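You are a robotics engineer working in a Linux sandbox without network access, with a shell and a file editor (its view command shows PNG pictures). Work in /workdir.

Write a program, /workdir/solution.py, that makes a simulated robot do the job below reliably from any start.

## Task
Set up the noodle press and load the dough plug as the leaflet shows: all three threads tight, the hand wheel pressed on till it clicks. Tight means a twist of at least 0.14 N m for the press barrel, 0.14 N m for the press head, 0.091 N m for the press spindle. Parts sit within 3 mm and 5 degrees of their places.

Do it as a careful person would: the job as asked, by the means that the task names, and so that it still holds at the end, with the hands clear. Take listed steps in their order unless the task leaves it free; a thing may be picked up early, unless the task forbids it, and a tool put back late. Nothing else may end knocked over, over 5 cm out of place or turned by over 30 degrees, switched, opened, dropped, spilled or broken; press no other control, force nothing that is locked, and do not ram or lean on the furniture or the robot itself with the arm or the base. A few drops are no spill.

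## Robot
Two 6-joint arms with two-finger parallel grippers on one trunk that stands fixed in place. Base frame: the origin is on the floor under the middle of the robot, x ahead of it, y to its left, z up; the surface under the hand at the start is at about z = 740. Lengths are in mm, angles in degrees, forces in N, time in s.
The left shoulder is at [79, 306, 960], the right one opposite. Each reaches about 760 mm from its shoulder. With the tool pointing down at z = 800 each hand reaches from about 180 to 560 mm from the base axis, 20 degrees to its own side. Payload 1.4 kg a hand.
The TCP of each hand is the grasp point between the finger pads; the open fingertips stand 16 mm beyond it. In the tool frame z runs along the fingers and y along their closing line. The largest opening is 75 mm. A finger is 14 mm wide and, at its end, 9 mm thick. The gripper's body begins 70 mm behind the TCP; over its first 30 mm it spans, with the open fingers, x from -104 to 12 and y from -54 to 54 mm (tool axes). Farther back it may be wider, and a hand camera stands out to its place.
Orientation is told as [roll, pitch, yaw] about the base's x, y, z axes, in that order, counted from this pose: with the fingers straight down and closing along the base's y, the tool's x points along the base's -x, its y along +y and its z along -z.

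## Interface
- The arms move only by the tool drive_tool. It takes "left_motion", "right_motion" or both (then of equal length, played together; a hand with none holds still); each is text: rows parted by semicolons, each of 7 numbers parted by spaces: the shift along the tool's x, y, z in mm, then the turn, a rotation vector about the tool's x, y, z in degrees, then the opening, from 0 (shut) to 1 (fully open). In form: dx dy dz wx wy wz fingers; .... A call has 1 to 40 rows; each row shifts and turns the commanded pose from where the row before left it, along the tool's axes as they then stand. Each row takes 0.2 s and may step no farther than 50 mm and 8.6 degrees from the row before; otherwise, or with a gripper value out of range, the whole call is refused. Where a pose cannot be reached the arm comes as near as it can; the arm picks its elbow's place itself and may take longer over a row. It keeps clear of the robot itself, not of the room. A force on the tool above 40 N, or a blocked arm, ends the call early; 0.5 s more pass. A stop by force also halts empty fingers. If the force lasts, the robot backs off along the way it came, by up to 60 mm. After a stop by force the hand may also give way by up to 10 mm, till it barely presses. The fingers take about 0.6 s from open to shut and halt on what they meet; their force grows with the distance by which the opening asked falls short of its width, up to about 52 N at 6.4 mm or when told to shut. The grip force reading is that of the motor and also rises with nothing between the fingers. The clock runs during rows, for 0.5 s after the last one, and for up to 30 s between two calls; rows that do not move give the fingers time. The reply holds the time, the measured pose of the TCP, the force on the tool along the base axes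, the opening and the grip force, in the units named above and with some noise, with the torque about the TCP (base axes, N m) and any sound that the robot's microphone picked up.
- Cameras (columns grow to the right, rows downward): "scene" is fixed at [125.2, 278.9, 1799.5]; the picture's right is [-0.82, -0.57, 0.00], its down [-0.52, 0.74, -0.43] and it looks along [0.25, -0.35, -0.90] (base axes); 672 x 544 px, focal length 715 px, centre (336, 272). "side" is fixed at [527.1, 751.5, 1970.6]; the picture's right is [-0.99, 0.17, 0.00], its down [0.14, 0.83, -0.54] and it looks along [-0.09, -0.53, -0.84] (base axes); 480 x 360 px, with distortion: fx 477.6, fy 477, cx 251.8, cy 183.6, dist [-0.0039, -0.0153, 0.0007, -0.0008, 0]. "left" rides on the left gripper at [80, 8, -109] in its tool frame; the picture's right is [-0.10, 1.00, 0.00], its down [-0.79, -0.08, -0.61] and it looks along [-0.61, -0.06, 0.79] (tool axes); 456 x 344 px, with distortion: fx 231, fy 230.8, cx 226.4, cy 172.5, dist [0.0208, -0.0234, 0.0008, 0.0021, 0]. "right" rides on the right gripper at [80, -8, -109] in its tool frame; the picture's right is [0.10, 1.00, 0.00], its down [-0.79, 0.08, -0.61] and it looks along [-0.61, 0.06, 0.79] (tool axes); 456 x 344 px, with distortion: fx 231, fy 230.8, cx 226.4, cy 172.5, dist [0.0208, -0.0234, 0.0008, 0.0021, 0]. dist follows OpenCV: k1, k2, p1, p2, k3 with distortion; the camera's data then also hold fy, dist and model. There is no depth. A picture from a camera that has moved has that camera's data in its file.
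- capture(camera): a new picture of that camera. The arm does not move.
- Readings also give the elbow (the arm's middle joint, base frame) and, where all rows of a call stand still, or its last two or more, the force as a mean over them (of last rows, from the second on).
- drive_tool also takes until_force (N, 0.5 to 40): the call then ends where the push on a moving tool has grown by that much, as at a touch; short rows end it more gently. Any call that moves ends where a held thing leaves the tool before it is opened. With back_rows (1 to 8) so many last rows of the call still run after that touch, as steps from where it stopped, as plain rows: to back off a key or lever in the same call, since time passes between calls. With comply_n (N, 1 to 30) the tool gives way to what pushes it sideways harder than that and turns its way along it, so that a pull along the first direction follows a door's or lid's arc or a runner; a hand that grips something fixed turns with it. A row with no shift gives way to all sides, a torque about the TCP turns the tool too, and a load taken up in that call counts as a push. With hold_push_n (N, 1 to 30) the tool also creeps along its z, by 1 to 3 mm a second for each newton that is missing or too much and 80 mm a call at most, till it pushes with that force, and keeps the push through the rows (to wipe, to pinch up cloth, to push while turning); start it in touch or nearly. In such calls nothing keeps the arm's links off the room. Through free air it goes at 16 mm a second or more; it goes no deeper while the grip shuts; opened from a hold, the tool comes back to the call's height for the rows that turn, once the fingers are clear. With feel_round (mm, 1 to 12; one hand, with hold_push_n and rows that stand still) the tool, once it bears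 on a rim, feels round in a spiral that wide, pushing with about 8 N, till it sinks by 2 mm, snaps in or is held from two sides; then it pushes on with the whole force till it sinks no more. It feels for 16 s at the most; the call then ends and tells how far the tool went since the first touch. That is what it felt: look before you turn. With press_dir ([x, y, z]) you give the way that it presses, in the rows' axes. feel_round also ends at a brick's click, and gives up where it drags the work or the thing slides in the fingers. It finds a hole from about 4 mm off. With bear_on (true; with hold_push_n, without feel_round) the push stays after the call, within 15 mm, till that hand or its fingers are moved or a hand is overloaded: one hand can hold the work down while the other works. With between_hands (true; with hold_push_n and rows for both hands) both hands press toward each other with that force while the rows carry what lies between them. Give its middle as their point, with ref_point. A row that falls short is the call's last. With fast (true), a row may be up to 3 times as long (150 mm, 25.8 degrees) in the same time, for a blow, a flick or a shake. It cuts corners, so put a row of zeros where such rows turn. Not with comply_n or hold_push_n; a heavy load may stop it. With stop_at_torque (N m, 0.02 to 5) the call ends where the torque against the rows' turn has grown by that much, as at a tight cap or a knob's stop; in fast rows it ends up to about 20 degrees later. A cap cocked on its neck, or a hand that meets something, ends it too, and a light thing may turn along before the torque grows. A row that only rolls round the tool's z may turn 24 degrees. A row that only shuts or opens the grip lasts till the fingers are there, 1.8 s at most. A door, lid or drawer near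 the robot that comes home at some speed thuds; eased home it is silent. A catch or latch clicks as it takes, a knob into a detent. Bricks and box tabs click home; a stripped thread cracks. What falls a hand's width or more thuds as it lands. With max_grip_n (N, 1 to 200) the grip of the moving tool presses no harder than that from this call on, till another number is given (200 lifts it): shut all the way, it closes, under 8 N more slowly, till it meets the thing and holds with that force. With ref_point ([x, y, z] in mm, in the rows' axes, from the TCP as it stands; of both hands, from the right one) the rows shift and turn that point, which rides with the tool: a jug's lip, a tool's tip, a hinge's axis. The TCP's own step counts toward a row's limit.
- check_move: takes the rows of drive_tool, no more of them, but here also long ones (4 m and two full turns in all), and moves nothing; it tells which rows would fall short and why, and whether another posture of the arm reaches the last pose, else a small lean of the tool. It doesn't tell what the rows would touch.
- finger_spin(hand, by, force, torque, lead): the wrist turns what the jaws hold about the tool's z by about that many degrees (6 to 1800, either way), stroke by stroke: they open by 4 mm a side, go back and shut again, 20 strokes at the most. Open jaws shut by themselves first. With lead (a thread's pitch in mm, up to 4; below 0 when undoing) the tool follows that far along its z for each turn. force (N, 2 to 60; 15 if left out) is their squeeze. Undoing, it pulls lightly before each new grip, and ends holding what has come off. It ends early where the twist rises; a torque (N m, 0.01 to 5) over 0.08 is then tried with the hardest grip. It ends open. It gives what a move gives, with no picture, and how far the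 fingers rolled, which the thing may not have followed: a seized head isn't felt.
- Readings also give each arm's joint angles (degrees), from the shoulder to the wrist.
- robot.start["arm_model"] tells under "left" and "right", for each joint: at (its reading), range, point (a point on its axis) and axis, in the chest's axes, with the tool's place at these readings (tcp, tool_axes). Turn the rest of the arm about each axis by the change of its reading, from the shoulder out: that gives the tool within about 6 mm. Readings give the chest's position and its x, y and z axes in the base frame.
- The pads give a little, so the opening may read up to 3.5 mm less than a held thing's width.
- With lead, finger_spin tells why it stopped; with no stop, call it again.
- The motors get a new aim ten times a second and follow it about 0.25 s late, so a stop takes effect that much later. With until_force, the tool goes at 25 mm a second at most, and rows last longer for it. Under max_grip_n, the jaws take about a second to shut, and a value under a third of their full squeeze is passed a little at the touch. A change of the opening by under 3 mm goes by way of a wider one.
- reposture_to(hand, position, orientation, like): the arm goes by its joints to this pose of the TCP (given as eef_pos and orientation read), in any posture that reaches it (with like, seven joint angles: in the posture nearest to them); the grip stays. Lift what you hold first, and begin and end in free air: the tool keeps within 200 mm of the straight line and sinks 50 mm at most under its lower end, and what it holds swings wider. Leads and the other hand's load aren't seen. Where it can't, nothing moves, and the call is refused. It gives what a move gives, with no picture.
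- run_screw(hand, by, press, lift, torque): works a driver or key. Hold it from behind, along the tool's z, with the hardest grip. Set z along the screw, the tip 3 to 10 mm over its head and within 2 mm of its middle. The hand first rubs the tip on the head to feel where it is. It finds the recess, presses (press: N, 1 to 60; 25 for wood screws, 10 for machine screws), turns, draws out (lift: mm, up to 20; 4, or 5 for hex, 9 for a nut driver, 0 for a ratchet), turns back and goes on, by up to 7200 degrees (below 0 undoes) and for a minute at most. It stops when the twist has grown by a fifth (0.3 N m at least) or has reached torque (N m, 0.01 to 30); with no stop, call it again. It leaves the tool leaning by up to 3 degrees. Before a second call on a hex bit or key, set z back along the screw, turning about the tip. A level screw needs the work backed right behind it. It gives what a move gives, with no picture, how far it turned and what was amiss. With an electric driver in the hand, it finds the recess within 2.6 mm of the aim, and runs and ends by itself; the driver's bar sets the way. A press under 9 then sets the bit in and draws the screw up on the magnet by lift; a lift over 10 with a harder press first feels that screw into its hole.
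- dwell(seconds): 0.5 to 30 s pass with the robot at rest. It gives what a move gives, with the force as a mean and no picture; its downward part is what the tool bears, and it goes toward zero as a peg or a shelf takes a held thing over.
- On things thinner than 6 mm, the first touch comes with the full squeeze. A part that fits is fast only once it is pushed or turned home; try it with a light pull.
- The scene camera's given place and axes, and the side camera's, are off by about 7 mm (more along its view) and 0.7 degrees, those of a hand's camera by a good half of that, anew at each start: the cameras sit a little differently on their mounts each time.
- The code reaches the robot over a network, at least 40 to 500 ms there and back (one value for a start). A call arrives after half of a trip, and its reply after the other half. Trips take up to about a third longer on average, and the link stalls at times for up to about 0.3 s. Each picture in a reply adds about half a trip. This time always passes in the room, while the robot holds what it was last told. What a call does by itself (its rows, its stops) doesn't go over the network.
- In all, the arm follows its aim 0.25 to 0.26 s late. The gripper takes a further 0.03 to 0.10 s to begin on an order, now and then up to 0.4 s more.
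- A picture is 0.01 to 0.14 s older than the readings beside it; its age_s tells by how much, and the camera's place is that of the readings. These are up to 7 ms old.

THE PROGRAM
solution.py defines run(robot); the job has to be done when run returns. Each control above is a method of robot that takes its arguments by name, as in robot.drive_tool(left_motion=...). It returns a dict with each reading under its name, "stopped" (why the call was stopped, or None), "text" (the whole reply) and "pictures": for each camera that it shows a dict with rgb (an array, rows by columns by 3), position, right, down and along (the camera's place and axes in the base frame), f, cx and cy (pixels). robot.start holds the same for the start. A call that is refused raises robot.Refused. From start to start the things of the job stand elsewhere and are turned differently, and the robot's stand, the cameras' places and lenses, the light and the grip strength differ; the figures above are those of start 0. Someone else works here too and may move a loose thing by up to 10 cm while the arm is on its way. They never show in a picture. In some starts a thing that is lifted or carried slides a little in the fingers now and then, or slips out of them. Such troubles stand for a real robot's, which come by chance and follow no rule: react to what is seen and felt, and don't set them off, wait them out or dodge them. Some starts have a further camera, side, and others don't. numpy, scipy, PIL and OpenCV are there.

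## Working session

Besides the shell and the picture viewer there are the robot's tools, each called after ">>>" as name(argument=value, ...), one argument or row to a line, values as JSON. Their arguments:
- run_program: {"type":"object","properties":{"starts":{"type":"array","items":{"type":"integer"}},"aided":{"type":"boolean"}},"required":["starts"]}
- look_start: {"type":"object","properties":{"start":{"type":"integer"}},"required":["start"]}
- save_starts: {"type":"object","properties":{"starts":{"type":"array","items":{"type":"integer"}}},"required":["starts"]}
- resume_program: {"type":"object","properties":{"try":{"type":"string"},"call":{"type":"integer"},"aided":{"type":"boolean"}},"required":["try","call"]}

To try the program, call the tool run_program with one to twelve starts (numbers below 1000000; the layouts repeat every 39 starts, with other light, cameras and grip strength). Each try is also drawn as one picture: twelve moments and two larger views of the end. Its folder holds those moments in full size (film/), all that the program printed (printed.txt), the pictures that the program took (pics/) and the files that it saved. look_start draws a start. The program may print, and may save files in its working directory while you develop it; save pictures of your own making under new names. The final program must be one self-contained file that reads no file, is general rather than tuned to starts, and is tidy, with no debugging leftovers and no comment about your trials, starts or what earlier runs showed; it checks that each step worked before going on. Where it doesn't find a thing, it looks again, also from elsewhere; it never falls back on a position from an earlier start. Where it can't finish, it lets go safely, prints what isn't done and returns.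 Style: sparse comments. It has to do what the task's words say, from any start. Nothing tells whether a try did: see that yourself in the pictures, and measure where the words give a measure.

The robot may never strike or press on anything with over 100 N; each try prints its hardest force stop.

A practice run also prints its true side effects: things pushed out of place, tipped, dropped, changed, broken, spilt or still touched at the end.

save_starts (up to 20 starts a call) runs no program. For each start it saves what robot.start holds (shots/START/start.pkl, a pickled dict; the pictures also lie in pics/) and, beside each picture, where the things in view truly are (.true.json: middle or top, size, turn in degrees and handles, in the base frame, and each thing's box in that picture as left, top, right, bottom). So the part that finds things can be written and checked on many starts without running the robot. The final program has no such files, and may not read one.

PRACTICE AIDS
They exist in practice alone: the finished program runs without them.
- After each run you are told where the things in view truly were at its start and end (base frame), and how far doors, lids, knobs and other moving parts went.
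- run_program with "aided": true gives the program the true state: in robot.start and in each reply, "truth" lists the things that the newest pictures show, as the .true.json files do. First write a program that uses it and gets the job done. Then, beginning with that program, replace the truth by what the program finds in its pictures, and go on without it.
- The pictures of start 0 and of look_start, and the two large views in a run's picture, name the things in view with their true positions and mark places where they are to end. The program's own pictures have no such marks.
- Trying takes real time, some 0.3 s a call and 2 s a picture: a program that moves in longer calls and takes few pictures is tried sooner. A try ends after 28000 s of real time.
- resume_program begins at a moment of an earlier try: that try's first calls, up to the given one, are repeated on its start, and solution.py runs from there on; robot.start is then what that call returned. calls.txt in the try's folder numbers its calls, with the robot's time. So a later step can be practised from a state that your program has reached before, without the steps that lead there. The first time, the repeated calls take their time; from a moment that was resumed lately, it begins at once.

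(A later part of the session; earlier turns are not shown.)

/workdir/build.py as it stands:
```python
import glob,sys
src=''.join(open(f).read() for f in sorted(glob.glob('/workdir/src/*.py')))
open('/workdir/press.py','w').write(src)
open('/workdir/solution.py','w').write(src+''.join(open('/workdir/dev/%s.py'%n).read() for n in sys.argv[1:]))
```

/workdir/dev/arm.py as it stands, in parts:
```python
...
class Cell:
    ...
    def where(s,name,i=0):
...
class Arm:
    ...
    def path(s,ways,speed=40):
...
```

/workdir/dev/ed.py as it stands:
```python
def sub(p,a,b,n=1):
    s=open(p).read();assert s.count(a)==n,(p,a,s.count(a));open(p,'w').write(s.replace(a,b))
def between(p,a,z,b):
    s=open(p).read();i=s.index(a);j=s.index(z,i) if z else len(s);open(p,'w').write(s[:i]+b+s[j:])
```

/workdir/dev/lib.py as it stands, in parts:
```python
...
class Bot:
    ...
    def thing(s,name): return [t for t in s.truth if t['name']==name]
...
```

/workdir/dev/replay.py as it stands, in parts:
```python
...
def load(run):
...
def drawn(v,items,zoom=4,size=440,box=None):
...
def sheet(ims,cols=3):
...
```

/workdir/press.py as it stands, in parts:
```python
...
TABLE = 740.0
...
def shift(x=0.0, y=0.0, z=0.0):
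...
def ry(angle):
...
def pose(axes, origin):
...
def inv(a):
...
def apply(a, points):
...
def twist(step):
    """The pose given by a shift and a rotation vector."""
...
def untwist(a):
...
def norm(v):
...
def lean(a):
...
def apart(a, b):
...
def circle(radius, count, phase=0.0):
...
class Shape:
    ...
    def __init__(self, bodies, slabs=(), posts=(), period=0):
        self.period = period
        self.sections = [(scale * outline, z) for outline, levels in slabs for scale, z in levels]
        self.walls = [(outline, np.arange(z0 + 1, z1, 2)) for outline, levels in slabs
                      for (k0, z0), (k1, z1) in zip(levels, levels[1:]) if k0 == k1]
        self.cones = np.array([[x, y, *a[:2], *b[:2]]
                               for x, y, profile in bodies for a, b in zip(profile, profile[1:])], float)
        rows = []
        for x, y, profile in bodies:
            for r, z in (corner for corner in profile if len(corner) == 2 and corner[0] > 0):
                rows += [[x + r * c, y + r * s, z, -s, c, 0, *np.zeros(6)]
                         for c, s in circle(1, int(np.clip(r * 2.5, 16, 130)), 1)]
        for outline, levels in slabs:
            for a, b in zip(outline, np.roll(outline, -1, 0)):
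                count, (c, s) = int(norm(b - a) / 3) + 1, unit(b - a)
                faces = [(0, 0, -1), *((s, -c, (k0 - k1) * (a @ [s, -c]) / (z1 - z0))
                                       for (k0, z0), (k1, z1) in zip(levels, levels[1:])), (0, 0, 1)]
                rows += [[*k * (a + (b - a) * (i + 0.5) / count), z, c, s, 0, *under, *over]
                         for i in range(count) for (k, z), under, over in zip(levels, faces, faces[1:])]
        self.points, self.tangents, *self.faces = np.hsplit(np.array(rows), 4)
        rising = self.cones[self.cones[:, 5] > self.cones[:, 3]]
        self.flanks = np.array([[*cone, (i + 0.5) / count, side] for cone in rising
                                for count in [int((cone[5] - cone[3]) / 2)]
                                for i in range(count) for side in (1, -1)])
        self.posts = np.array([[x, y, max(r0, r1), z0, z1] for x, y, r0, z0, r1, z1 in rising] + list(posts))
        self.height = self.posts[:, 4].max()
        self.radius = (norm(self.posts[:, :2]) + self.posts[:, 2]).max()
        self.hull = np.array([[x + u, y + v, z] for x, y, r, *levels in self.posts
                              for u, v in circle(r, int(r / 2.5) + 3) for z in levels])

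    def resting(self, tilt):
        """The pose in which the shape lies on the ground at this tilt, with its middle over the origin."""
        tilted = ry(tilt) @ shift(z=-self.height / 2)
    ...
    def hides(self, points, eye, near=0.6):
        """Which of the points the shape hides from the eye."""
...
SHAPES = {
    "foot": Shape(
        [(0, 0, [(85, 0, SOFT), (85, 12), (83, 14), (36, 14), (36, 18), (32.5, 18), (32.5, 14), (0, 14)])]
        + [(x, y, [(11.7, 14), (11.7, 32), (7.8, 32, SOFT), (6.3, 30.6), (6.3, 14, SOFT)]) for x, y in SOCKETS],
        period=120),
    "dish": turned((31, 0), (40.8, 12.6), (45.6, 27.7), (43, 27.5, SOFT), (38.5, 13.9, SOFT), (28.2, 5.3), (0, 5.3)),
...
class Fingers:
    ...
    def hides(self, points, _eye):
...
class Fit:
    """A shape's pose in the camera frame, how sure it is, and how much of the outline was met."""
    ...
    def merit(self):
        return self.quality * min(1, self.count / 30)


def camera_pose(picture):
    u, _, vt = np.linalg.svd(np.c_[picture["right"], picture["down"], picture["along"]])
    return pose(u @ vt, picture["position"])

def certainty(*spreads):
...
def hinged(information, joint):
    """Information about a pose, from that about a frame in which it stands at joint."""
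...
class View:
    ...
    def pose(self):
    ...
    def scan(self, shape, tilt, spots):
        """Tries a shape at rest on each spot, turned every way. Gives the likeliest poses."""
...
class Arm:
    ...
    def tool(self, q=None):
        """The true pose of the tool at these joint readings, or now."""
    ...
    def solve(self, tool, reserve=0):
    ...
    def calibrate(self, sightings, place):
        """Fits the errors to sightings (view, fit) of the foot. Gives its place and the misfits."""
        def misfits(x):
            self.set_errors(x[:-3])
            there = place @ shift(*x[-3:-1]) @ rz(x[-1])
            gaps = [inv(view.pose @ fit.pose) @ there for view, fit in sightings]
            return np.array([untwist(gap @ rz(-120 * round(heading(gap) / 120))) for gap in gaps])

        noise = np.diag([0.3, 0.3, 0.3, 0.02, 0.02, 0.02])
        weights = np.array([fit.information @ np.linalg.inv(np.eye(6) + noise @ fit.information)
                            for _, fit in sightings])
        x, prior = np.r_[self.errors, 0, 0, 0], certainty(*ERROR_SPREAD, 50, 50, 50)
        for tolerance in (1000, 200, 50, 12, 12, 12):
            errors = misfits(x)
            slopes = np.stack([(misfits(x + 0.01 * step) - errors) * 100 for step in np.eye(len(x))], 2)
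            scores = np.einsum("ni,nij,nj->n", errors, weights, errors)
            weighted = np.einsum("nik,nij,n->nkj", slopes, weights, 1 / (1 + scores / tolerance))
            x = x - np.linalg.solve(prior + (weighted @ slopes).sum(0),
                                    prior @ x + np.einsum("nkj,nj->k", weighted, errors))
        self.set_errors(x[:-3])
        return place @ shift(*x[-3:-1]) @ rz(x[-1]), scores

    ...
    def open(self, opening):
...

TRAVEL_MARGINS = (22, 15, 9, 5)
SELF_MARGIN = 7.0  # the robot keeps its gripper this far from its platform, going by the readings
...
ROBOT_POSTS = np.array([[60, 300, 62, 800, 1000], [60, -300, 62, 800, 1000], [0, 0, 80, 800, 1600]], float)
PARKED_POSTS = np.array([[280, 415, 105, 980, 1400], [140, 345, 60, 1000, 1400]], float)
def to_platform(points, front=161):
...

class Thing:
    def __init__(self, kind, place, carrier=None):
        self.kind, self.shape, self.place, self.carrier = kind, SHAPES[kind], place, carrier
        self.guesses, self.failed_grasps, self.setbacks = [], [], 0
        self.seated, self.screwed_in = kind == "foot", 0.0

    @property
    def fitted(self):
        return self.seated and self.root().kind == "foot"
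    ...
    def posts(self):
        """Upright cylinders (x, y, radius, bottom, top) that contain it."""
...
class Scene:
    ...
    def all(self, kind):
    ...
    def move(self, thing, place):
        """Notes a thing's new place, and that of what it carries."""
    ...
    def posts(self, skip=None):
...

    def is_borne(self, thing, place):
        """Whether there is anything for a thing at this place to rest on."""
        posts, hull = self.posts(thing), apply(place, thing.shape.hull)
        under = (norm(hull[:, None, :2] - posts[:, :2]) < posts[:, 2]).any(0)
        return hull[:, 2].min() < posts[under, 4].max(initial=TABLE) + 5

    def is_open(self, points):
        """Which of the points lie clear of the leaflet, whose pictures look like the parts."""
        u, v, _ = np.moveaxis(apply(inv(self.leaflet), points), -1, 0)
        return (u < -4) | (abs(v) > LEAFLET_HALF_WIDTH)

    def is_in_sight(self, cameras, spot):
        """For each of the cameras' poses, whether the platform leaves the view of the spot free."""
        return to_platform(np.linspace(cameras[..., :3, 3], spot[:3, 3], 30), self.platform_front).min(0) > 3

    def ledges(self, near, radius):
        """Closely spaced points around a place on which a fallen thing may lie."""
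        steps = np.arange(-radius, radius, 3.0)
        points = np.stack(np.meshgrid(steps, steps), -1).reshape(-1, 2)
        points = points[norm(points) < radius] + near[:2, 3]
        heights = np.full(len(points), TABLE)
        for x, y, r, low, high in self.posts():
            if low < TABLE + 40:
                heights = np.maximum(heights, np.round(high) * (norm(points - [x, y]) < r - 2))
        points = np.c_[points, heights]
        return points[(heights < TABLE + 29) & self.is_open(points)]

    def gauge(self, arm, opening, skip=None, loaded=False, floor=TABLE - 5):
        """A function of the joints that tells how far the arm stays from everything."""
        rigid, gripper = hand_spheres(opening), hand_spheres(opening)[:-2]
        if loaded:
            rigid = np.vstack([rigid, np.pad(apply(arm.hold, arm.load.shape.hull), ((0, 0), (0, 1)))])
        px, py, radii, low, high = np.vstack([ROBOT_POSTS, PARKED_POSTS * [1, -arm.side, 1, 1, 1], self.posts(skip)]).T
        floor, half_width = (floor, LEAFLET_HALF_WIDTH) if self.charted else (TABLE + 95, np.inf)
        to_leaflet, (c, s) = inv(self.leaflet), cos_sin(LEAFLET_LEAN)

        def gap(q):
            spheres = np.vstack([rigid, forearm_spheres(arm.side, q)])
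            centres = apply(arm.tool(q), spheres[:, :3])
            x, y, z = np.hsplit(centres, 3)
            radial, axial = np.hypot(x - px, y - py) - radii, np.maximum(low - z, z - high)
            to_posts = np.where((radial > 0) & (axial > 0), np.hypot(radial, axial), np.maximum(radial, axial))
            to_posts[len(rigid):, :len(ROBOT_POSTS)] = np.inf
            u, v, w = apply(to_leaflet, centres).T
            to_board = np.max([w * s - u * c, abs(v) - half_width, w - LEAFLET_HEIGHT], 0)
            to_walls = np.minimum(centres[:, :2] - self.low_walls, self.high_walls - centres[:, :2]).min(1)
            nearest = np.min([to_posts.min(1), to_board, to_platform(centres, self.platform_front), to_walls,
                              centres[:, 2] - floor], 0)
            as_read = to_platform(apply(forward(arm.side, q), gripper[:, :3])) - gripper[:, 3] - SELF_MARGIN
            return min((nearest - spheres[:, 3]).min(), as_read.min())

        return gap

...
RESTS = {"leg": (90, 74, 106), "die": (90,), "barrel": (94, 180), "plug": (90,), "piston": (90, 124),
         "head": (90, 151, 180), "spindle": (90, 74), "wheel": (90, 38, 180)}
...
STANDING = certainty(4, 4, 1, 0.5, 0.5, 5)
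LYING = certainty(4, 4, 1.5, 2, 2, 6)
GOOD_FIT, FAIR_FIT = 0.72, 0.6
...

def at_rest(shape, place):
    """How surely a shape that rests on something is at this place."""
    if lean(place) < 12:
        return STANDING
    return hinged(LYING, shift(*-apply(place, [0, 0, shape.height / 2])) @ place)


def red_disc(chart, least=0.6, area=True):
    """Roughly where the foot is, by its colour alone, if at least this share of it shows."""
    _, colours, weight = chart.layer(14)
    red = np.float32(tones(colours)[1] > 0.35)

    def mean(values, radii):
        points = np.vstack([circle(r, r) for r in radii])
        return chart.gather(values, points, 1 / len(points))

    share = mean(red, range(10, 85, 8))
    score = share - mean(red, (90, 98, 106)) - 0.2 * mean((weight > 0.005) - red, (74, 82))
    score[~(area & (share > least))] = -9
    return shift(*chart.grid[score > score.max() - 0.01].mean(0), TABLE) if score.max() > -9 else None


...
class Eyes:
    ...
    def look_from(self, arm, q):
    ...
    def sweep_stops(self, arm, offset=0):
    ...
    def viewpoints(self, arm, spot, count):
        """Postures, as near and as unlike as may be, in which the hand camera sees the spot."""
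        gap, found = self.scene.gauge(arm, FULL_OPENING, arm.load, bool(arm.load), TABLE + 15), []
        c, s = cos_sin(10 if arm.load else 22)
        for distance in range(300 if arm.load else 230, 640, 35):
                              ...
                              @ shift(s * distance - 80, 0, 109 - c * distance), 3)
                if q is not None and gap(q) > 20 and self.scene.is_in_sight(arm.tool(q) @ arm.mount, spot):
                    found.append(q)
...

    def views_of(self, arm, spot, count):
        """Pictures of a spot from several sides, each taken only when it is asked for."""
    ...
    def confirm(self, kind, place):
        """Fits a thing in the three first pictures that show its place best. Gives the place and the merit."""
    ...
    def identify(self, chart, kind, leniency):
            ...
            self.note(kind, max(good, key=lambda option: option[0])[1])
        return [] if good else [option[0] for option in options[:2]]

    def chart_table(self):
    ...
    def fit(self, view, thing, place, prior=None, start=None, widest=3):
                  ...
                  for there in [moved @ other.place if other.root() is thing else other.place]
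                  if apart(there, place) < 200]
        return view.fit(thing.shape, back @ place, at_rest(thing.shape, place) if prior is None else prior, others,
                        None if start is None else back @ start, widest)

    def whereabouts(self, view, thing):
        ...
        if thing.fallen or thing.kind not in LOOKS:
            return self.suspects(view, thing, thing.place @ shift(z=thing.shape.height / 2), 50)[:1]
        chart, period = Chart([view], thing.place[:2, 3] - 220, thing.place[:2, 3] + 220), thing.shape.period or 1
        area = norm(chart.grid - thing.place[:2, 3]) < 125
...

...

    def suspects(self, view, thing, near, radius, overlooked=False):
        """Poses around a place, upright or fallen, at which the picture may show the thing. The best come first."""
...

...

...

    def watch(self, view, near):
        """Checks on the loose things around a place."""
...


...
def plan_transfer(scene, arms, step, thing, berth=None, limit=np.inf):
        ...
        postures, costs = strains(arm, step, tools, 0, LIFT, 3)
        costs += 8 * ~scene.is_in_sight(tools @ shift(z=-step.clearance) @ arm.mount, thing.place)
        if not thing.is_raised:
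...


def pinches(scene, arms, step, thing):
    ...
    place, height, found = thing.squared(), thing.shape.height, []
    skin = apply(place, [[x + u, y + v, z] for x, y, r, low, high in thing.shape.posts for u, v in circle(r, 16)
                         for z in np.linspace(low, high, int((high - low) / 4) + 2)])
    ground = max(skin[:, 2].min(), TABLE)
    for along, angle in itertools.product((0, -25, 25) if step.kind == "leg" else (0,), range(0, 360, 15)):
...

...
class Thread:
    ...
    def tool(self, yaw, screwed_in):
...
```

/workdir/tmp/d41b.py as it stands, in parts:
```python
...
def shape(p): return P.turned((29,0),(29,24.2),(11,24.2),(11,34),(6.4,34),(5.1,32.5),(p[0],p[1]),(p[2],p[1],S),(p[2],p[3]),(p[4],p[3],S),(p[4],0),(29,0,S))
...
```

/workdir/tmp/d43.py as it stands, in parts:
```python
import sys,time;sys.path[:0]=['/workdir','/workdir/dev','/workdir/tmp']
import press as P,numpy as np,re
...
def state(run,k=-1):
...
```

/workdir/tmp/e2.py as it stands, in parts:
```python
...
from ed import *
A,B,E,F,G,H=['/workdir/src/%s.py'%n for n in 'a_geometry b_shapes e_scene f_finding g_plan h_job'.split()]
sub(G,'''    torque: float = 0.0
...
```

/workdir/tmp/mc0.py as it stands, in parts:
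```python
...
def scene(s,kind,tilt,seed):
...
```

View /workdir/tmp/m.png

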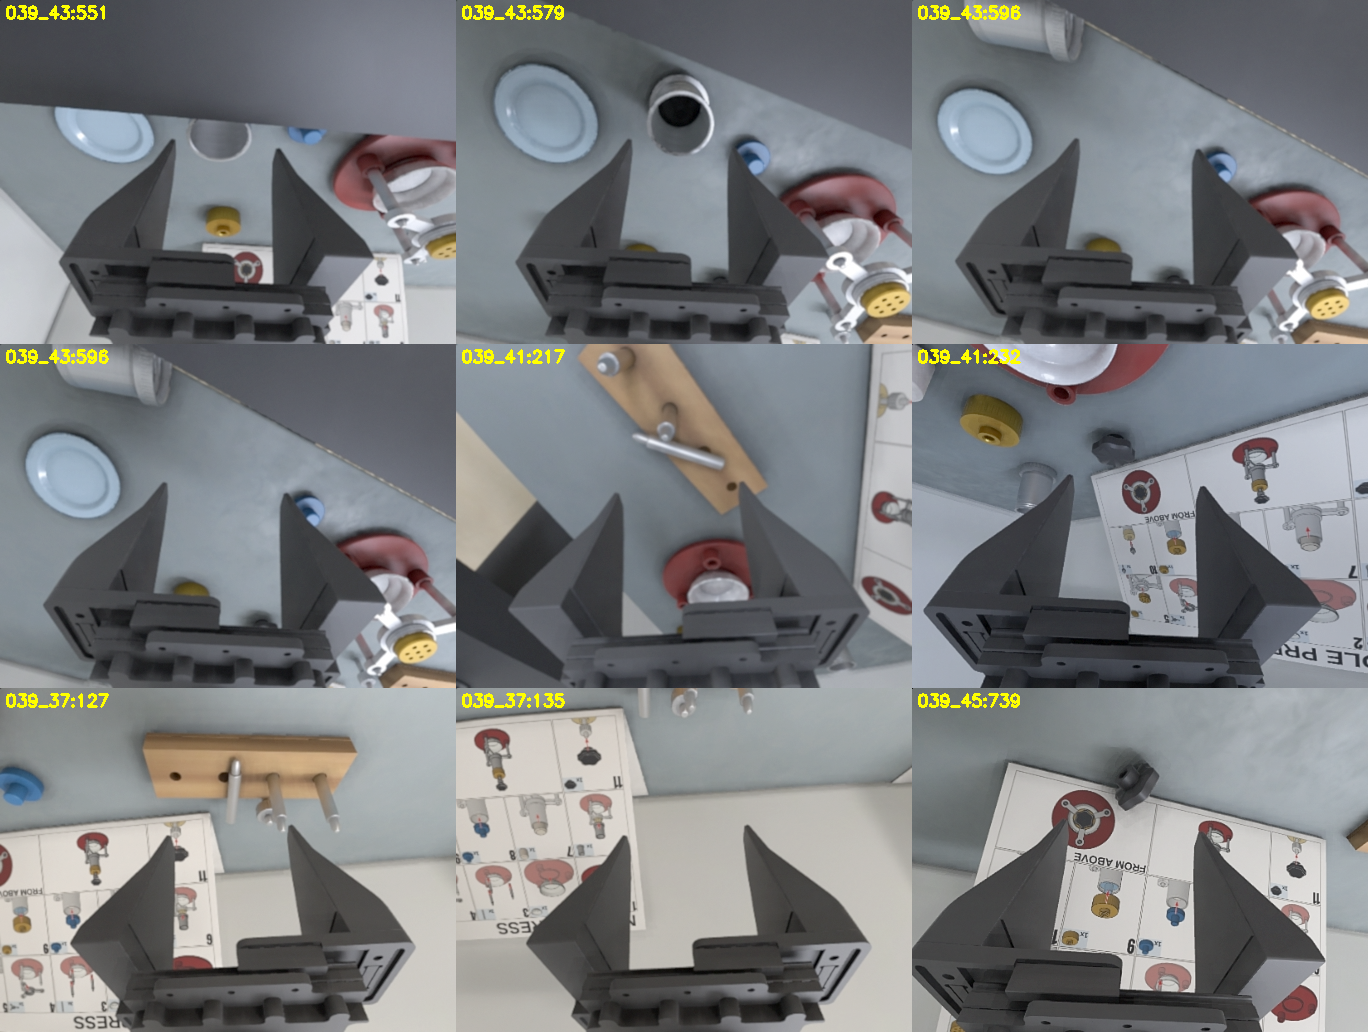

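```bash
cd /workdir; cp -r src tmp/src_039; cat > tmp/e3.py <<'EOF'
import sys;sys.path.insert(0,'/workdir/dev')
from ed import *
A,B,C,D,E,F,G,H=['/workdir/src/%s.py'%n for n in 'a_geometry b_shapes c_vision d_arm e_scene f_finding g_plan h_job'.split()]
sub(B,'''                              for u, v in circle(r, int(r / 2.5) + 3) for z in levels])
''','''                              for u, v in circle(r, int(r / 2.5) + 3) for z in levels])
        self.skin = np.array([[x + u, y + v, z] for x, y, r, low, high in self.posts for u, v in circle(r, 16)
                              for z in np.linspace(low, high, int((high - low) / 4) + 2)])
''')
sub(C,'''        return self.quality * min(1, self.count / 30)
''','''        return self.quality * min(1, self.count / 30)

    def weight(self, *spreads):
        """Its information, given that the camera's own pose is no surer than this."""
        return self.information @ np.linalg.inv(np.eye(6) + np.diag(spreads) ** 2 @ self.information)
''')
sub(D,'''        noise = np.diag([0.3, 0.3, 0.3, 0.02, 0.02, 0.02])
        weights = np.array([fit.information @ np.linalg.inv(np.eye(6) + noise @ fit.information)
                            for _, fit in sightings])
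''','''        weights = np.array([fit.weight(0.55, 0.55, 0.55, 0.14, 0.14, 0.14) for _, fit in sightings])
''')
sub(E,'''class Thing:''','''def to_posts(points, posts):
    """The distance from each point to each upright cylinder (x, y, radius, bottom, top)."""
    (x, y, z), (px, py, radii, low, high) = np.hsplit(points, 3), posts.T
    radial, axial = np.hypot(x - px, y - py) - radii, np.maximum(low - z, z - high)
    return np.where((radial > 0) & (axial > 0), np.hypot(radial, axial), np.maximum(radial, axial))


class Thing:''')
between(E,'    def is_borne','    def is_open','''    def can_rest(self, thing, place):
        """Whether a thing at this place would be clear of the others, with its weight borne."""
        skin = apply(place, thing.shape.skin)
        gaps = np.minimum(to_posts(skin, self.posts(thing)).min(1), skin[:, 2] - TABLE)
        if not -8 < gaps.min() < 5:
            return False
        footing = cv2.convexHull(np.float32(skin[gaps < max(gaps.min() + 3, 5), :2]))
        return cv2.pointPolygonTest(footing, tuple(apply(place, [0, 0, thing.shape.height / 2])[:2]), True) > -10

''')
between(E,'    def is_in_sight','    def ledges','''    def hides(self, points, eye, _near=None):
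        """Which of the points the platform hides from the eye."""
        return to_platform(np.linspace(eye, points, 30), self.platform_front).min(0) < 3

''')
sub(E,'''        px, py, radii, low, high = np.vstack([ROBOT_POSTS, PARKED_POSTS * [1, -arm.side, 1, 1, 1], self.posts(skip)]).T
''','''        posts = np.vstack([ROBOT_POSTS, PARKED_POSTS * [1, -arm.side, 1, 1, 1], self.posts(skip)])
''')
sub(E,'''            x, y, z = np.hsplit(centres, 3)
            radial, axial = np.hypot(x - px, y - py) - radii, np.maximum(low - z, z - high)
            to_posts = np.where((radial > 0) & (axial > 0), np.hypot(radial, axial), np.maximum(radial, axial))
            to_posts[len(rigid):, :len(ROBOT_POSTS)] = np.inf
''','''            to_things = to_posts(centres, posts)
            to_things[len(rigid):, :len(ROBOT_POSTS)] = np.inf
''')
sub(E,'[to_posts.min(1), to_board','[to_things.min(1), to_board')
sub(F,'self.scene.is_in_sight(arm.tool(q) @ arm.mount, spot)','not self.scene.hides(spot[:3, 3], (arm.tool(q) @ arm.mount)[:3, 3])')
sub(G,'8 * ~scene.is_in_sight(tools @ shift(z=-step.clearance) @ arm.mount, thing.place)','8 * scene.hides(thing.place[:3, 3], (tools @ shift(z=-step.clearance) @ arm.mount)[..., :3, 3])')
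sub(F,'''                  if apart(there, place) < 200]
''','''                  if apart(there, place) < 200] + [(self.scene, back)] * int(place[0, 3] < 300)
''')
sub(F,'''            return self.suspects(view, thing, thing.place @ shift(z=thing.shape.height / 2), 50)[:1]
''','''            return []
''')
between(F,'    def suspects','    def watch','''    def suspects(self, view, thing, near, radius, leaning=()):
        """Poses around a place, upright or fallen, at which the picture may show the thing. The best come first."""
        spots, tilts = self.scene.ledges(near, radius), (0, *RESTS.get(thing.kind, ()), *leaning)
        places = [place for tilt in tilts for place in view.scan(thing.shape, tilt, spots)]
        fits = [self.fit(view, thing, place) for place in places + [thing.place] + thing.guesses]
        return [view.pose @ fit.pose for fit in sorted(fits, key=Fit.merit)[::-1] if fit.merit() > FAIR_FIT]

    def is_plausible(self, thing, place, overlooked):
        """What the first pictures show as well, away from the parts, is some other thing."""
        if any(norm(untwist(inv(guess) @ place)[:5]) < 7 for guess in thing.guesses):
            return True
        if not (self.scene.is_open(apply(place, thing.shape.hull)).mean() > 0.5 and self.scene.can_rest(thing, place)):
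            return False
        if lean(place) < 12 and (overlooked or any(apart(place, there) < 20 for _, there in self.layout)):
            return True
        return self.confirm(thing.kind, place)[1] < FAIR_FIT

    def triangulate(self, views, thing, place):
        """The merit of the pose near a place that suits several pictures at once, and that pose."""
        def fits_within(spread, widest):
            prior = hinged(certainty(*[spread] * 6), shift(z=-thing.shape.height / 2))
            return [self.fit(view, thing, place, prior, widest=widest) for view in views]

        for spread, widest in ((6, 7), (4, 4), (2, 2), (2, 2)):
            information, pull = certainty(*[3 * spread] * 6), 0
            for view, fit in zip(views, fits_within(spread, widest)):
                weight = fit.weight(1, 1, 1, 0.5, 0.5, 0.5)
                information, pull = information + weight, pull + weight @ untwist(inv(place) @ view.pose @ fit.pose)
            place = place @ twist(np.linalg.solve(information, pull))
        fits = fits_within(0.8, 1.3)
        shares = np.array([min(fit.count / 40, 1) for fit in fits])
        return shares @ [fit.quality for fit in fits] / max(shares.sum(), 2.5), place

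    def examine(self, thing, view, place, overlooked):
        """The pose near a suspect place on which pictures from several sides agree, if there is one."""
        middle, views = place @ shift(z=thing.shape.height / 2), [view]
        for arm in sorted(self.arms, key=lambda arm: apart(arm.base, place)):
            views += self.views_of(arm, middle, 4 - len(views))
        options = [place] + [option for view in views for option in self.suspects(view, thing, middle, 40, (45,))[:3]]
        found = sorted((self.triangulate(views, thing, option) for option in options), key=lambda option: -option[0])
        return next((place for merit, place in found
                     if merit > max(GOOD_FIT, found[0][0] - 0.05) and self.is_plausible(thing, place, overlooked)), None)

    def search(self, thing, elsewhere=False):
        """Whether a lost thing is found, near its last place or anywhere on the table. Notes the place."""
        arms, examined = sorted(self.arms, key=lambda arm: apart(arm.base, thing.place)), [thing.place] * 2 * elsewhere
        overlooked = elsewhere and not thing.guesses
        self.scene.things.remove(thing)
        self.scene.charted = False
        try:
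            stops = [(arm, q) for arm in arms for q in self.viewpoints(arm, thing.place, 2)]
            stops += [(arm, q) for offset in (0, 14) for arm in arms for q in self.sweep_stops(arm, offset)]
            for arm, q in stops:
                view = self.look_from(arm, q)
                place = next((place for place in self.suspects(view, thing, view.pose @ shift(z=260), 330)
                              if sum(apart(place, other) < 25 for other in examined) < 2
                              and self.is_plausible(thing, place, overlooked)), None)
                if place is not None:
                    examined.append(place)
                    found = self.examine(thing, view, place, overlooked)
                    if found is not None:
                        if apart(found, thing.place) > 5:
                            thing.carrier, thing.screwed_in = None, 0.0
                        self.scene.move(thing, found)
                        return True
            return False
        finally:
            self.scene.things.append(thing)
            self.scene.charted = True

''')
sub(C,'''        return view.fit''','',0)
sub(G,'''    skin = apply(place, [[x + u, y + v, z] for x, y, r, low, high in thing.shape.posts for u, v in circle(r, 16)
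                         for z in np.linspace(low, high, int((high - low) / 4) + 2)])
''','''    skin = apply(place, thing.shape.skin)
''')
EOF
python tmp/e3.py; python build.py hook trace wraps
cat > tmp/ex.py <<'EOF'
from d43 import *
import pickle
NAMES={'leg':'press leg','die':'noodle die','plug':'dough plug','piston':'piston','barrel':'press barrel','head':'press head','spindle':'press spindle','wheel':'hand wheel','cradle':'press cradle'}
def setup(tag,n,kind):
    run='runs/%s_start%s'%tuple(tag.split('_'));K=pickle.load(open(run+'/keep.pkl','rb'))
    k=max(i for i,s in enumerate(K['scenes']) if s[0]<=n)
    job,V,K=state(run,k);e=job.eyes;e.views=[v for m,v in V.items() if m<=K['scenes'][0][0]];e.layout=[(P.SHAPES[k],p) for k,p in K['things']]
    th=min(job.scene.all(kind),key=lambda t:(t.fitted,t.place[1,3]));job.scene.things.remove(th);th.guesses=[th.place];th.carrier=None
    return job,V,th
def mid(th,p): return P.apply(p,[0,0,th.shape.height/2])
def truth(V,n,kind,near):
    for m in sorted(V,key=lambda m:abs(m-n)):
        T=[t for t in V[m].truth or [] if t['name']==NAMES[kind] and (kind!='leg' or t['tilt']>20)]
        if T: return T[0]['centre'],T[0]['tilt']
CASES=[('039_41',213,'leg'),('039_41',227,'leg'),('039_37',123,'leg'),('039_37',137,'leg'),('039_43',321,'die'),('039_45',521,'spindle'),('039_45',552,'spindle'),('039_45',727,'wheel'),('039_43',122,'leg'),('039_45',270,'die'),('039_45',322,'barrel'),('038_37',489,'spindle')]
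if __name__=='__main__':
  for tag,n,kind in [CASES[int(i)] for i in sys.argv[1:]] or CASES:
    job,V,th=setup(tag,n,kind);e=job.eyes;ns=sorted(m for m in V if m>=n)[:3];views=[V[m] for m in ns]
    print(tag,ns,kind,'TRUE',truth(V,ns[1],kind,None));t=time.time()
    S=e.suspects(views[0],th,views[0].pose@P.shift(z=260),330)
    print('  suspects',[(*mid(th,p).round().astype(int).tolist(),round(P.lean(p)),int(e.is_plausible(th,p,False))) for p in S[:6]],'%.1fs'%(time.time()-t));t=time.time()
    p=next((p for p in S if e.is_plausible(th,p,False)),None)
    if p is None: continue
    m=p@P.shift(z=th.shape.height/2)
    O=[p]+[o for v in views for o in e.suspects(v,th,m,40,(45,))[:3]]
    R=sorted((e.triangulate(views,th,o) for o in O),key=lambda o:-o[0])
    print('  joint',[(round(float(q),2),*mid(th,p).round().astype(int).tolist(),round(P.lean(p)),int(e.is_plausible(th,p,False))) for q,p in R[:5]],'%.1fs'%(time.time()-t),flush=True)
EOF
export OMP_NUM_THREADS=1; (python tmp/ex.py 0 1 2 3 4 5 > tmp/o1.txt 2>&1 &  python tmp/ex.py 6 7 8 9 10 11 > tmp/o2.txt 2>&1; wait); cat tmp/o1.txt tmp/o2.txt
```

```text
039_41 [213, 215, 217] leg TRUE ([463.0, 192.0, 772.0], 90)
  suspects [(457, 193, 770, 91, 1), (456, 192, 771, 88, 1), (497, -160, 758, 73, 0), (458, 194, 781, 110, 1), (462, 197, 783, 105, 0), (459, 195, 784, 73, 0)] 12.1s
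  joint [(0.8, 458, 195, 765, 93, 1), (0.78, 457, 194, 768, 92, 1), (0.74, 458, 193, 763, 102, 0), (0.72, 459, 194, 765, 75, 0), (0.69, 469, 186, 764, 89, 0)] 6.5s
039_41 [227, 230, 232] leg TRUE ([463.0, 192.0, 772.0], 90)
  suspects [(584, -78, 759, 72, 1), (634, 25, 757, 107, 0), (453, 192, 785, 77, 0), (455, 191, 771, 88, 1), (823, 345, 757, 74, 0), (636, 148, 747, 90, 0)] 10.8s
  joint [(0.63, 625, -73, 760, 72, 1), (0.63, 630, -67, 756, 106, 0), (0.63, 631, -67, 755, 106, 0), (0.62, 628, -90, 758, 93, 0), (0.62, 589, -87, 756, 91, 1)] 6.4s
039_37 [123, 125, 127] leg TRUE ([586.0, 296.0, 772.0], 90)
  suspects [(636, -7, 758, 106, 0), (615, 294, 746, 91, 0), (645, 160, 747, 89, 0), (646, 216, 746, 89, 0), (580, 296, 781, 77, 0), (829, 546, 758, 109, 0)] 10.5s
  joint [(0.71, 886, 572, 727, 66, 0), (0.68, 873, 544, 736, 77, 0), (0.63, 840, 549, 752, 109, 0), (0.63, 840, 558, 752, 100, 0), (0.63, 831, 554, 757, 99, 0)] 4.1s
039_37 [137, 139, 141] leg TRUE ([586.0, 296.0, 772.0], 90)
  suspects [(590, 405, 782, 0, 0), (821, 560, 755, 106, 0), (593, 412, 782, 105, 0), (594, 415, 773, 89, 1), (822, 488, 755, 106, 0), (637, 114, 756, 73, 0)] 13.6s
  joint [(0.71, 582, 384, 782, 115, 1), (0.69, 590, 373, 766, 96, 0), (0.59, 597, 423, 764, 85, 1), (0.5, 609, 452, 753, 100, 1), (0.48, 590, 406, 765, 32, 0)] 6.5s
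039_43 [321, 323, 325] die TRUE ([404.0, -213.0, 760.0], 45)
  suspects [(430, -303, 749, 0, 0), (402, -214, 760, 93, 1), (402, -215, 760, 88, 1), (402, -215, 749, 0, 1), (403, -215, 761, 87, 1), (403, -215, 761, 92, 1)] 4.0s
  joint [(0.88, 403, -213, 759, 43, 1), (0.88, 403, -213, 759, 43, 1), (0.88, 403, -213, 759, 43, 1), (0.87, 403, -213, 759, 43, 1), (0.87, 403, -213, 759, 43, 1)] 5.6s
039_45 [524, 527, 529] spindle TRUE ([366.0, 22.0, 753.0], 90)
  suspects [(537, -246, 754, 74, 1), (417, -232, 766, 74, 1), (536, -242, 753, 90, 1), (539, -254, 753, 75, 1)] 8.6s
  joint [(0.62, 534, -267, 752, 96, 1), (0.52, 522, -284, 760, 90, 1), (0.48, 542, -273, 767, 65, 1), (0.47, 535, -261, 756, 72, 1), (0.45, 543, -277, 754, 68, 1)] 5.9s
039_45 [554, 556, 559] spindle TRUE ([366.0, 22.0, 753.0], 90)
  suspects [(310, -344, 767, 0, 1), (410, -144, 767, 74, 1), (343, -116, 754, 90, 1), (348, -116, 752, 74, 1), (602, -42, 754, 90, 0), (402, -131, 781, 0, 1)] 8.3s
  joint [(0.21, 316, -376, 762, 48, 0), (0.2, 309, -382, 757, 36, 1), (0.16, 312, -344, 765, 5, 1), (0.09, 307, -376, 762, 46, 0)] 1.6s
039_45 [727, 729, 731] wheel TRUE ([582.0, -225.0, 767.0], 90)
  suspects [(899, -374, 768, 92, 1), (406, -253, 772, 38, 1), (386, -258, 767, 179, 1), (427, -243, 783, 89, 1), (864, -360, 769, 89, 0), (430, -235, 772, 39, 1)] 9.0s
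  joint [(0.73, 878, -360, 777, 94, 0), (0.7, 883, -361, 769, 92, 0), (0.69, 845, -341, 805, 88, 0), (0.68, 846, -342, 805, 92, 0), (0.68, 867, -354, 790, 108, 0)] 5.7s
039_43 [123, 125, 127] leg TRUE ([485.0, 272.0, 772.0], 90)
  suspects [(492, 266, 747, 88, 0), (484, 272, 757, 75, 0), (477, 273, 771, 90, 1), (476, 343, 756, 106, 0), (536, 4, 747, 90, 0), (488, 276, 746, 89, 0)] 10.5s
  joint [(0.85, 479, 273, 765, 85, 0), (0.85, 473, 285, 764, 98, 0), (0.82, 477, 272, 769, 90, 1), (0.82, 477, 272, 769, 90, 1), (0.82, 477, 272, 769, 90, 1)] 6.7s
039_45 [270, 272, 274] die TRUE ([322.0, -398.0, 749.0], 0)
  suspects [(331, -612, 749, 0, 0), (322, -400, 748, 0, 1), (459, -476, 764, 0, 0)] 4.4s
  joint [(0.85, 323, -400, 747, 2, 1), (0.85, 323, -400, 747, 2, 1), (0.85, 323, -400, 747, 2, 1), (0.85, 323, -400, 747, 2, 1), (0.78, 322, -399, 752, 33, 1)] 4.6s
039_45 [322, 324, 326] barrel TRUE ([494.0, -519.0, 778.0], 0)
  suspects [(492, -520, 779, 0, 1), (798, -363, 770, 92, 1), (689, -383, 769, 98, 1), (494, -520, 772, 173, 0), (503, -524, 768, 98, 1), (510, -527, 772, 84, 0)] 6.2s
  joint [(0.85, 493, -520, 778, 0, 1), (0.85, 493, -520, 778, 0, 1), (0.85, 493, -520, 778, 0, 1), (0.85, 493, -520, 778, 0, 1), (0.57, 502, -525, 761, 175, 0)] 5.1s
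038_37 [490, 492, 494] spindle TRUE ([662.0, 323.0, 753.0], 90)
  suspects [(666, 321, 751, 90, 1), (843, 454, 752, 74, 1), (636, 22, 754, 91, 1), (830, 601, 754, 91, 1), (831, 601, 753, 75, 1), (818, 446, 754, 89, 1)] 7.8s
  joint [(0.81, 675, 322, 741, 90, 0), (0.8, 675, 321, 741, 88, 0), (0.79, 673, 322, 743, 93, 0), (0.78, 672, 322, 744, 93, 0), (0.78, 673, 322, 743, 93, 0)] 4.9s
```

```bash
cd /workdir; cat > tmp/e4.py <<'EOF'
import sys;sys.path.insert(0,'/workdir/dev')
from ed import *
A,B,C,D,E,F,G,H=['/workdir/src/%s.py'%n for n in 'a_geometry b_shapes c_vision d_arm e_scene f_finding g_plan h_job'.split()]
between(F,'    def triangulate','    def watch','''    def triangulate(self, views, thing, place):
        """The merit of the pose near a place that suits several pictures at once, and that pose."""
        def fits_within(spread, widest):
            prior = hinged(certainty(*[spread] * 6), shift(z=-thing.shape.height / 2))
            return [self.fit(view, thing, place, prior, widest=widest) for view in views]

        ground = apply(place, thing.shape.hull)[:, 2].min()
        for spread, widest in ((5, 5), (4, 4), (2, 2), (2, 2)):
            information, pull = hinged(certainty(15, 15, 0.5, 10, 10, 10), centred(thing.shape, place)), 0
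            for view, fit in zip(views, fits_within(spread, widest)):
                weight = fit.weight(1.5, 1.5, 1.5, 0.7, 0.7, 0.7)
                information, pull = information + weight, pull + weight @ untwist(inv(place) @ view.pose @ fit.pose)
            place = place @ twist(np.linalg.solve(information, pull))
            place = shift(z=ground - apply(place, thing.shape.hull)[:, 2].min()) @ place
        fits = fits_within(1, 2)
        shares = np.array([min(fit.count / 40, 1) for fit in fits])
        misses = np.array([norm(centred(thing.shape, place)[:3, 3] + (view.pose @ fit.pose - place)[:3, 3]
                                - centred(thing.shape, place)[:3, 3]) for view, fit in zip(views, fits)])
        return shares @ ([fit.quality for fit in fits] - (misses / 25) ** 2) / max(shares.sum(), 2.5), place

    def examine(self, thing, near, radius, overlooked, views=()):
        """The pose around a place on which pictures from several sides agree, if there is one."""
        for arm in sorted(self.arms, key=lambda arm: apart(arm.base, near)):
            views = [*views, *self.views_of(arm, near, 4 - len(views))]
        options = [place for view in views for place in itertools.islice(
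            (place for place in self.suspects(view, thing, near, radius, (45,))
             if self.is_plausible(thing, place, overlooked)), 3)]
        found = sorted((self.triangulate(views, thing, option) for option in options), key=lambda option: -option[0])
        return next((place for merit, place in found
                     if merit > GOOD_FIT and self.is_plausible(thing, place, overlooked)), None)

    def clues(self, thing, elsewhere, overlooked):
        """Where to look closely: at its last place, and then wherever the sweeps show something like it."""
        if not elsewhere:
            yield thing.place, 110, []
        seen = [thing.place] * 2 * elsewhere
        for offset, arm in itertools.product((0, 14), sorted(self.arms, key=lambda arm: apart(arm.base, thing.place))):
            for view in (self.look_from(arm, q) for q in self.sweep_stops(arm, offset)):
                for place in self.suspects(view, thing, view.pose @ shift(z=260), 330):
                    if sum(apart(place, other) < 30 for other in seen) < 2 and self.is_plausible(thing, place, overlooked):
                        seen.append(place)
                        yield place @ shift(z=thing.shape.height / 2), 40, [view]
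                        break

    def search(self, thing, elsewhere=False):
        """Whether a lost thing is found, near its last place or anywhere on the table. Notes the place."""
        overlooked = elsewhere and not thing.guesses
        self.scene.things.remove(thing)
        self.scene.charted = False
        try:
            for near, radius, views in self.clues(thing, elsewhere, overlooked):
                found = self.examine(thing, near, radius, overlooked, views)
                if found is not None:
                    if apart(found, thing.place) > 5:
                        thing.carrier, thing.screwed_in = None, 0.0
                    self.scene.move(thing, found)
                    return True
            return False
        finally:
            self.scene.things.append(thing)
            self.scene.charted = True

''')
sub(F,'''        misses = np.array([norm(centred(thing.shape, place)[:3, 3] + (view.pose @ fit.pose - place)[:3, 3]
                                - centred(thing.shape, place)[:3, 3]) for view, fit in zip(views, fits)])
''','''        misses = norm(np.array([(view.pose @ fit.pose - place)[:3, 3] for view, fit in zip(views, fits)]))
''')
between(F,'def at_rest','def red_disc','''def centred(shape, place):
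    """A shape's pose as seen from its own middle, in the base's axes."""
    return shift(*-apply(place, [0, 0, shape.height / 2])) @ place


def at_rest(shape, place):
    """How surely a shape that rests on something is at this place."""
    return STANDING if lean(place) < 12 else hinged(LYING, centred(shape, place))


''')
sub(E,'''        points = points[norm(points) < radius] + near[:2, 3]
''','''        points = points[norm(points) < radius] + near[:2, 3]
        points = points[(points[:, 0] > self.platform_front - 20) & (norm(abs(points) - [60, 300]) < REACH)]
''')
sub(E,'TRAVEL_MARGINS = ','REACH = 720.0\nTRAVEL_MARGINS = ')
EOF
python tmp/e4.py; python build.py hook trace wraps
python - <<'EOF'
import sys;sys.path.insert(0,'/workdir/dev')
from ed import *
between('/workdir/tmp/ex.py','    S=e.suspects',None,'''    T=truth(V,ns[1],kind,None);near=P.shift(T[0][0]+20,T[0][1]-30,740)
    O=[p for v in views for p in P.itertools.islice((p for p in e.suspects(v,th,near,110,(45,)) if e.is_plausible(th,p,False)),3)]
    print('  suspects',[(*mid(th,p).round().astype(int).tolist(),round(P.lean(p))) for p in O],'%.1fs'%(time.time()-t));t=time.time()
    R=sorted((e.triangulate(views,th,o) for o in O),key=lambda o:-o[0])
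    print('  joint',[(round(float(q),2),*mid(th,p).round().astype(int).tolist(),round(P.lean(p)),int(e.is_plausible(th,p,False))) for q,p in R[:6]],'%.1fs'%(time.time()-t),flush=True)
''')
sub('/workdir/tmp/ex.py',"('039_41',227,'leg'),","('038_41',668,'head'),")
sub('/workdir/tmp/ex.py',"('039_45',552,'spindle'),('039_45',727,'wheel')","('039_45',548,'spindle'),('039_45',737,'wheel')")
EOF
export OMP_NUM_THREADS=1; (python tmp/ex.py 0 1 2 3 4 5 > tmp/o1.txt 2>&1 &  python tmp/ex.py 6 7 8 9 10 11 > tmp/o2.txt 2>&1; wait); cat tmp/o1.txt tmp/o2.txt
```

```text
039_41 [213, 215, 217] leg TRUE ([463.0, 192.0, 772.0], 90)
  suspects [(467, 230, 810, 0), (457, 193, 770, 90), (456, 192, 771, 88), (456, 195, 771, 90), (453, 195, 775, 85), (454, 189, 771, 89), (469, 188, 780, 110), (473, 194, 802, 44)] 19.8s
  joint [(0.73, 456, 194, 770, 91, 1), (0.65, 458, 196, 776, 82, 1), (0.64, 456, 194, 774, 96, 1), (0.63, 468, 185, 777, 105, 1), (0.63, 462, 229, 810, 2, 1), (0.63, 456, 193, 774, 96, 1)] 1.8s
038_41 [668, 671, 673] head TRUE ([462.0, -192.0, 757.0], 180)
  suspects [(460, -192, 758, 180), (512, -161, 761, 150), (541, -166, 758, 156), (460, -192, 758, 180), (577, -171, 753, 167), (552, -131, 759, 175), (461, -192, 756, 179), (463, -189, 759, 147), (457, -198, 759, 150)] 16.8s
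  joint [(0.88, 460, -192, 758, 180, 1), (0.88, 460, -192, 758, 180, 1), (0.88, 460, -192, 756, 180, 1), (0.7, 461, -192, 758, 160, 1), (0.63, 563, -127, 759, 173, 1), (0.58, 586, -169, 753, 165, 1)] 4.1s
039_37 [123, 125, 127] leg TRUE ([586.0, 296.0, 772.0], 90)
  suspects [(589, 295, 773, 87), (580, 372, 802, 42), (562, 298, 811, 1), (590, 296, 771, 88), (615, 293, 758, 106), (579, 369, 802, 47), (589, 296, 771, 87), (593, 296, 772, 91), (658, 268, 785, 1)] 23.5s
  joint [(0.83, 590, 296, 771, 87, 1), (0.82, 589, 296, 772, 87, 1), (0.82, 620, 292, 760, 109, 1), (0.8, 596, 295, 777, 99, 1), (0.75, 590, 296, 771, 89, 1), (0.62, 659, 261, 785, 14, 0)] 3.6s
039_37 [137, 139, 141] leg TRUE ([586.0, 296.0, 772.0], 90)
  suspects [(588, 367, 782, 80), (700, 277, 745, 92), (583, 296, 771, 91), (526, 238, 759, 107), (590, 296, 771, 88), (530, 280, 762, 75), (574, 362, 803, 47), (575, 367, 808, 0), (722, 265, 748, 89)] 14.4s
  joint [(0.78, 589, 296, 771, 89, 1), (0.75, 585, 297, 771, 92, 1), (0.7, 586, 365, 783, 103, 0), (0.58, 577, 372, 805, 30, 1), (0.57, 574, 361, 804, 44, 1), (0.51, 706, 275, 759, 112, 0)] 1.8s
039_43 [321, 323, 325] die TRUE ([404.0, -213.0, 760.0], 45)
  suspects [(403, -215, 759, 43), (403, -214, 760, 43), (403, -214, 760, 43), (425, -298, 749, 0), (403, -214, 760, 43), (403, -213, 760, 44), (403, -213, 760, 45), (405, -213, 759, 43), (406, -222, 761, 44)] 8.1s
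  joint [(0.88, 403, -213, 760, 43, 1), (0.88, 403, -213, 759, 43, 1), (0.88, 403, -213, 759, 43, 1), (0.87, 403, -214, 760, 43, 1), (0.87, 403, -213, 760, 43, 1), (0.87, 403, -213, 760, 43, 1)] 1.8s
039_45 [524, 527, 529] spindle TRUE ([366.0, 22.0, 753.0], 90)
  suspects [(355, -117, 754, 88), (368, 23, 751, 89), (370, 25, 751, 73), (354, 40, 753, 74), (367, -6, 753, 90), (378, 9, 754, 89)] 5.8s
  joint [(0.61, 367, 23, 751, 89, 1), (0.61, 367, 23, 752, 88, 1), (0.51, 359, 27, 753, 88, 1), (0.49, 373, 14, 757, 101, 1), (0.4, 363, 8, 755, 99, 1), (0.31, 350, -118, 754, 87, 1)] 0.8s
039_45 [548, 551, 554] spindle TRUE ([366.0, 22.0, 753.0], 90)
  suspects [(365, 22, 752, 90), (369, 19, 749, 78), (362, 22, 751, 71), (349, -113, 753, 89), (367, 23, 751, 90), (348, -115, 753, 74)] 5.2s
  joint [(0.62, 367, 22, 751, 90, 1), (0.61, 368, 21, 749, 88, 1), (0.61, 366, 22, 752, 90, 1), (0.53, 364, 22, 755, 61, 1), (0.47, 348, -117, 753, 76, 1), (0.46, 349, -117, 753, 82, 1)] 1.3s
039_45 [737, 739, 741] wheel TRUE ([582.0, -225.0, 767.0], 90)
  suspects [(580, -224, 767, 89), (588, -215, 766, 92), (590, -221, 758, 36), (581, -225, 766, 86), (584, -222, 759, 47), (584, -223, 768, 97), (580, -226, 766, 90), (585, -220, 767, 85), (591, -221, 757, 35)] 11.1s
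  joint [(0.87, 580, -225, 767, 89, 1), (0.87, 580, -225, 766, 89, 1), (0.87, 581, -225, 766, 89, 1), (0.85, 587, -215, 765, 89, 1), (0.84, 587, -216, 767, 89, 1), (0.82, 584, -219, 768, 96, 1)] 2.2s
039_43 [123, 125, 127] leg TRUE ([485.0, 272.0, 772.0], 90)
  suspects [(477, 273, 771, 91), (485, 255, 775, 45), (466, 292, 772, 92), (477, 272, 769, 91), (467, 291, 772, 91), (470, 281, 773, 90), (475, 271, 772, 89), (448, 336, 809, 0)] 16.1s
  joint [(0.81, 477, 272, 769, 90, 1), (0.81, 476, 272, 771, 90, 1), (0.81, 476, 272, 771, 90, 1), (0.78, 468, 286, 774, 95, 1), (0.75, 470, 283, 777, 85, 1), (0.75, 468, 286, 773, 95, 1)] 2.3s
039_45 [270, 272, 274] die TRUE ([322.0, -398.0, 749.0], 0)
  suspects [(322, -400, 748, 0), (319, -399, 758, 36), (316, -401, 763, 39), (319, -399, 758, 36), (318, -400, 763, 40), (317, -399, 759, 48), (323, -400, 748, 0), (324, -396, 756, 41), (324, -394, 757, 49)] 14.5s
  joint [(0.85, 322, -400, 749, 3, 1), (0.85, 322, -400, 749, 3, 1), (0.79, 322, -399, 754, 32, 1), (0.77, 321, -398, 756, 30, 1), (0.77, 321, -398, 757, 32, 1), (0.73, 320, -400, 760, 30, 0)] 3.9s
039_45 [322, 324, 326] barrel TRUE ([494.0, -519.0, 778.0], 0)
  suspects [(492, -520, 779, 0), (503, -524, 770, 97), (511, -528, 786, 43), (492, -520, 778, 0), (510, -526, 785, 37), (511, -527, 768, 85), (494, -519, 778, 0)] 10.4s
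  joint [(0.84, 493, -520, 778, 0, 1), (0.84, 493, -520, 778, 0, 1), (0.84, 493, -520, 779, 0, 1), (0.57, 508, -524, 773, 102, 0), (0.57, 503, -525, 775, 72, 0), (0.47, 517, -531, 785, 38, 1)] 1.9s
038_37 [490, 492, 494] spindle TRUE ([662.0, 323.0, 753.0], 90)
  suspects [(666, 321, 752, 89), (662, 325, 752, 69), (658, 318, 750, 74), (666, 321, 751, 90), (656, 320, 753, 86), (662, 325, 752, 71), (666, 323, 752, 91), (629, 312, 762, 45), (617, 332, 762, 43)] 11.3s
  joint [(0.81, 666, 322, 751, 91, 1), (0.81, 665, 322, 752, 91, 1), (0.79, 664, 322, 752, 92, 1), (0.74, 661, 324, 756, 59, 0), (0.73, 660, 324, 757, 58, 0), (0.73, 663, 322, 752, 93, 1)] 1.5s
```

```bash
cd /workdir; cat > tmp/ex2.py <<'EOF'
from ex import *
ims=[]
for i,p0 in ((0,(463,192,772,140)),(8,(485,272,772,None)),(2,(586,296,772,170))):
    tag,n,kind=CASES[i];job,V,th=setup(tag,n,kind);e=job.eyes;ns=sorted(m for m in V if m>=n)[:3];views=[V[m] for m in ns]
    near=P.shift(*p0[:3]);O=[p for p in e.suspects(views[1],th,near,15) if e.is_plausible(th,p,False)][:3]
    q,p=max((e.triangulate(views,th,o) for o in O),key=lambda o:o[0])
    R=[e.triangulate(views,th,p@P.shift(z=d+89*f)@P.ry(180*f)) for f in (0,1) for d in (-8,-4,0,4,8)]
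    print(tag,round(q,2),[(round(float(q),2),*mid(th,p).round().astype(int).tolist()) for q,p in R],V[ns[1]].truth and [(t['centre'],t['yaw'],t['size']) for t in V[ns[1]].truth if t['name']=='press leg' and t['tilt']>20])
    ims+=[drawn(v,[(th.shape,P.inv(v.pose)@p)],size=400) for v in views]
sheet(ims)
EOF
python tmp/ex2.py
```

```text
039_41 0.64 [(0.7, 456, 193, 772), (0.69, 456, 193, 772), (0.64, 456, 194, 774), (0.7, 456, 193, 772), (0.7, 456, 193, 771), (0.65, 457, 196, 776), (0.62, 458, 196, 777), (0.62, 456, 195, 781), (0.62, 456, 195, 781), (0.63, 456, 195, 780)] [([463.0, 192.0, 772.0], 50.0, [12.0, 12.0, 89.0])]
039_43 0.82 [(0.82, 477, 272, 769), (0.82, 477, 272, 769), (0.81, 477, 272, 769), (0.81, 477, 272, 769), (0.82, 477, 272, 769), (0.79, 471, 283, 772), (0.78, 472, 282, 771), (0.78, 476, 274, 770), (0.78, 476, 273, 771), (0.77, 475, 275, 770)] [([485.0, 272.0, 772.0], -154.0, [12.0, 12.0, 89.0])]
039_37 0.82 [(0.78, 590, 295, 780), (0.82, 589, 296, 771), (0.82, 589, 296, 772), (0.82, 589, 296, 772), (0.82, 589, 296, 772), (0.8, 595, 294, 777), (0.8, 595, 294, 777), (0.77, 594, 295, 770), (0.76, 588, 296, 773), (0.73, 583, 296, 775)] [([586.0, 296.0, 772.0], -98.0, [12.0, 12.0, 89.0])]
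```

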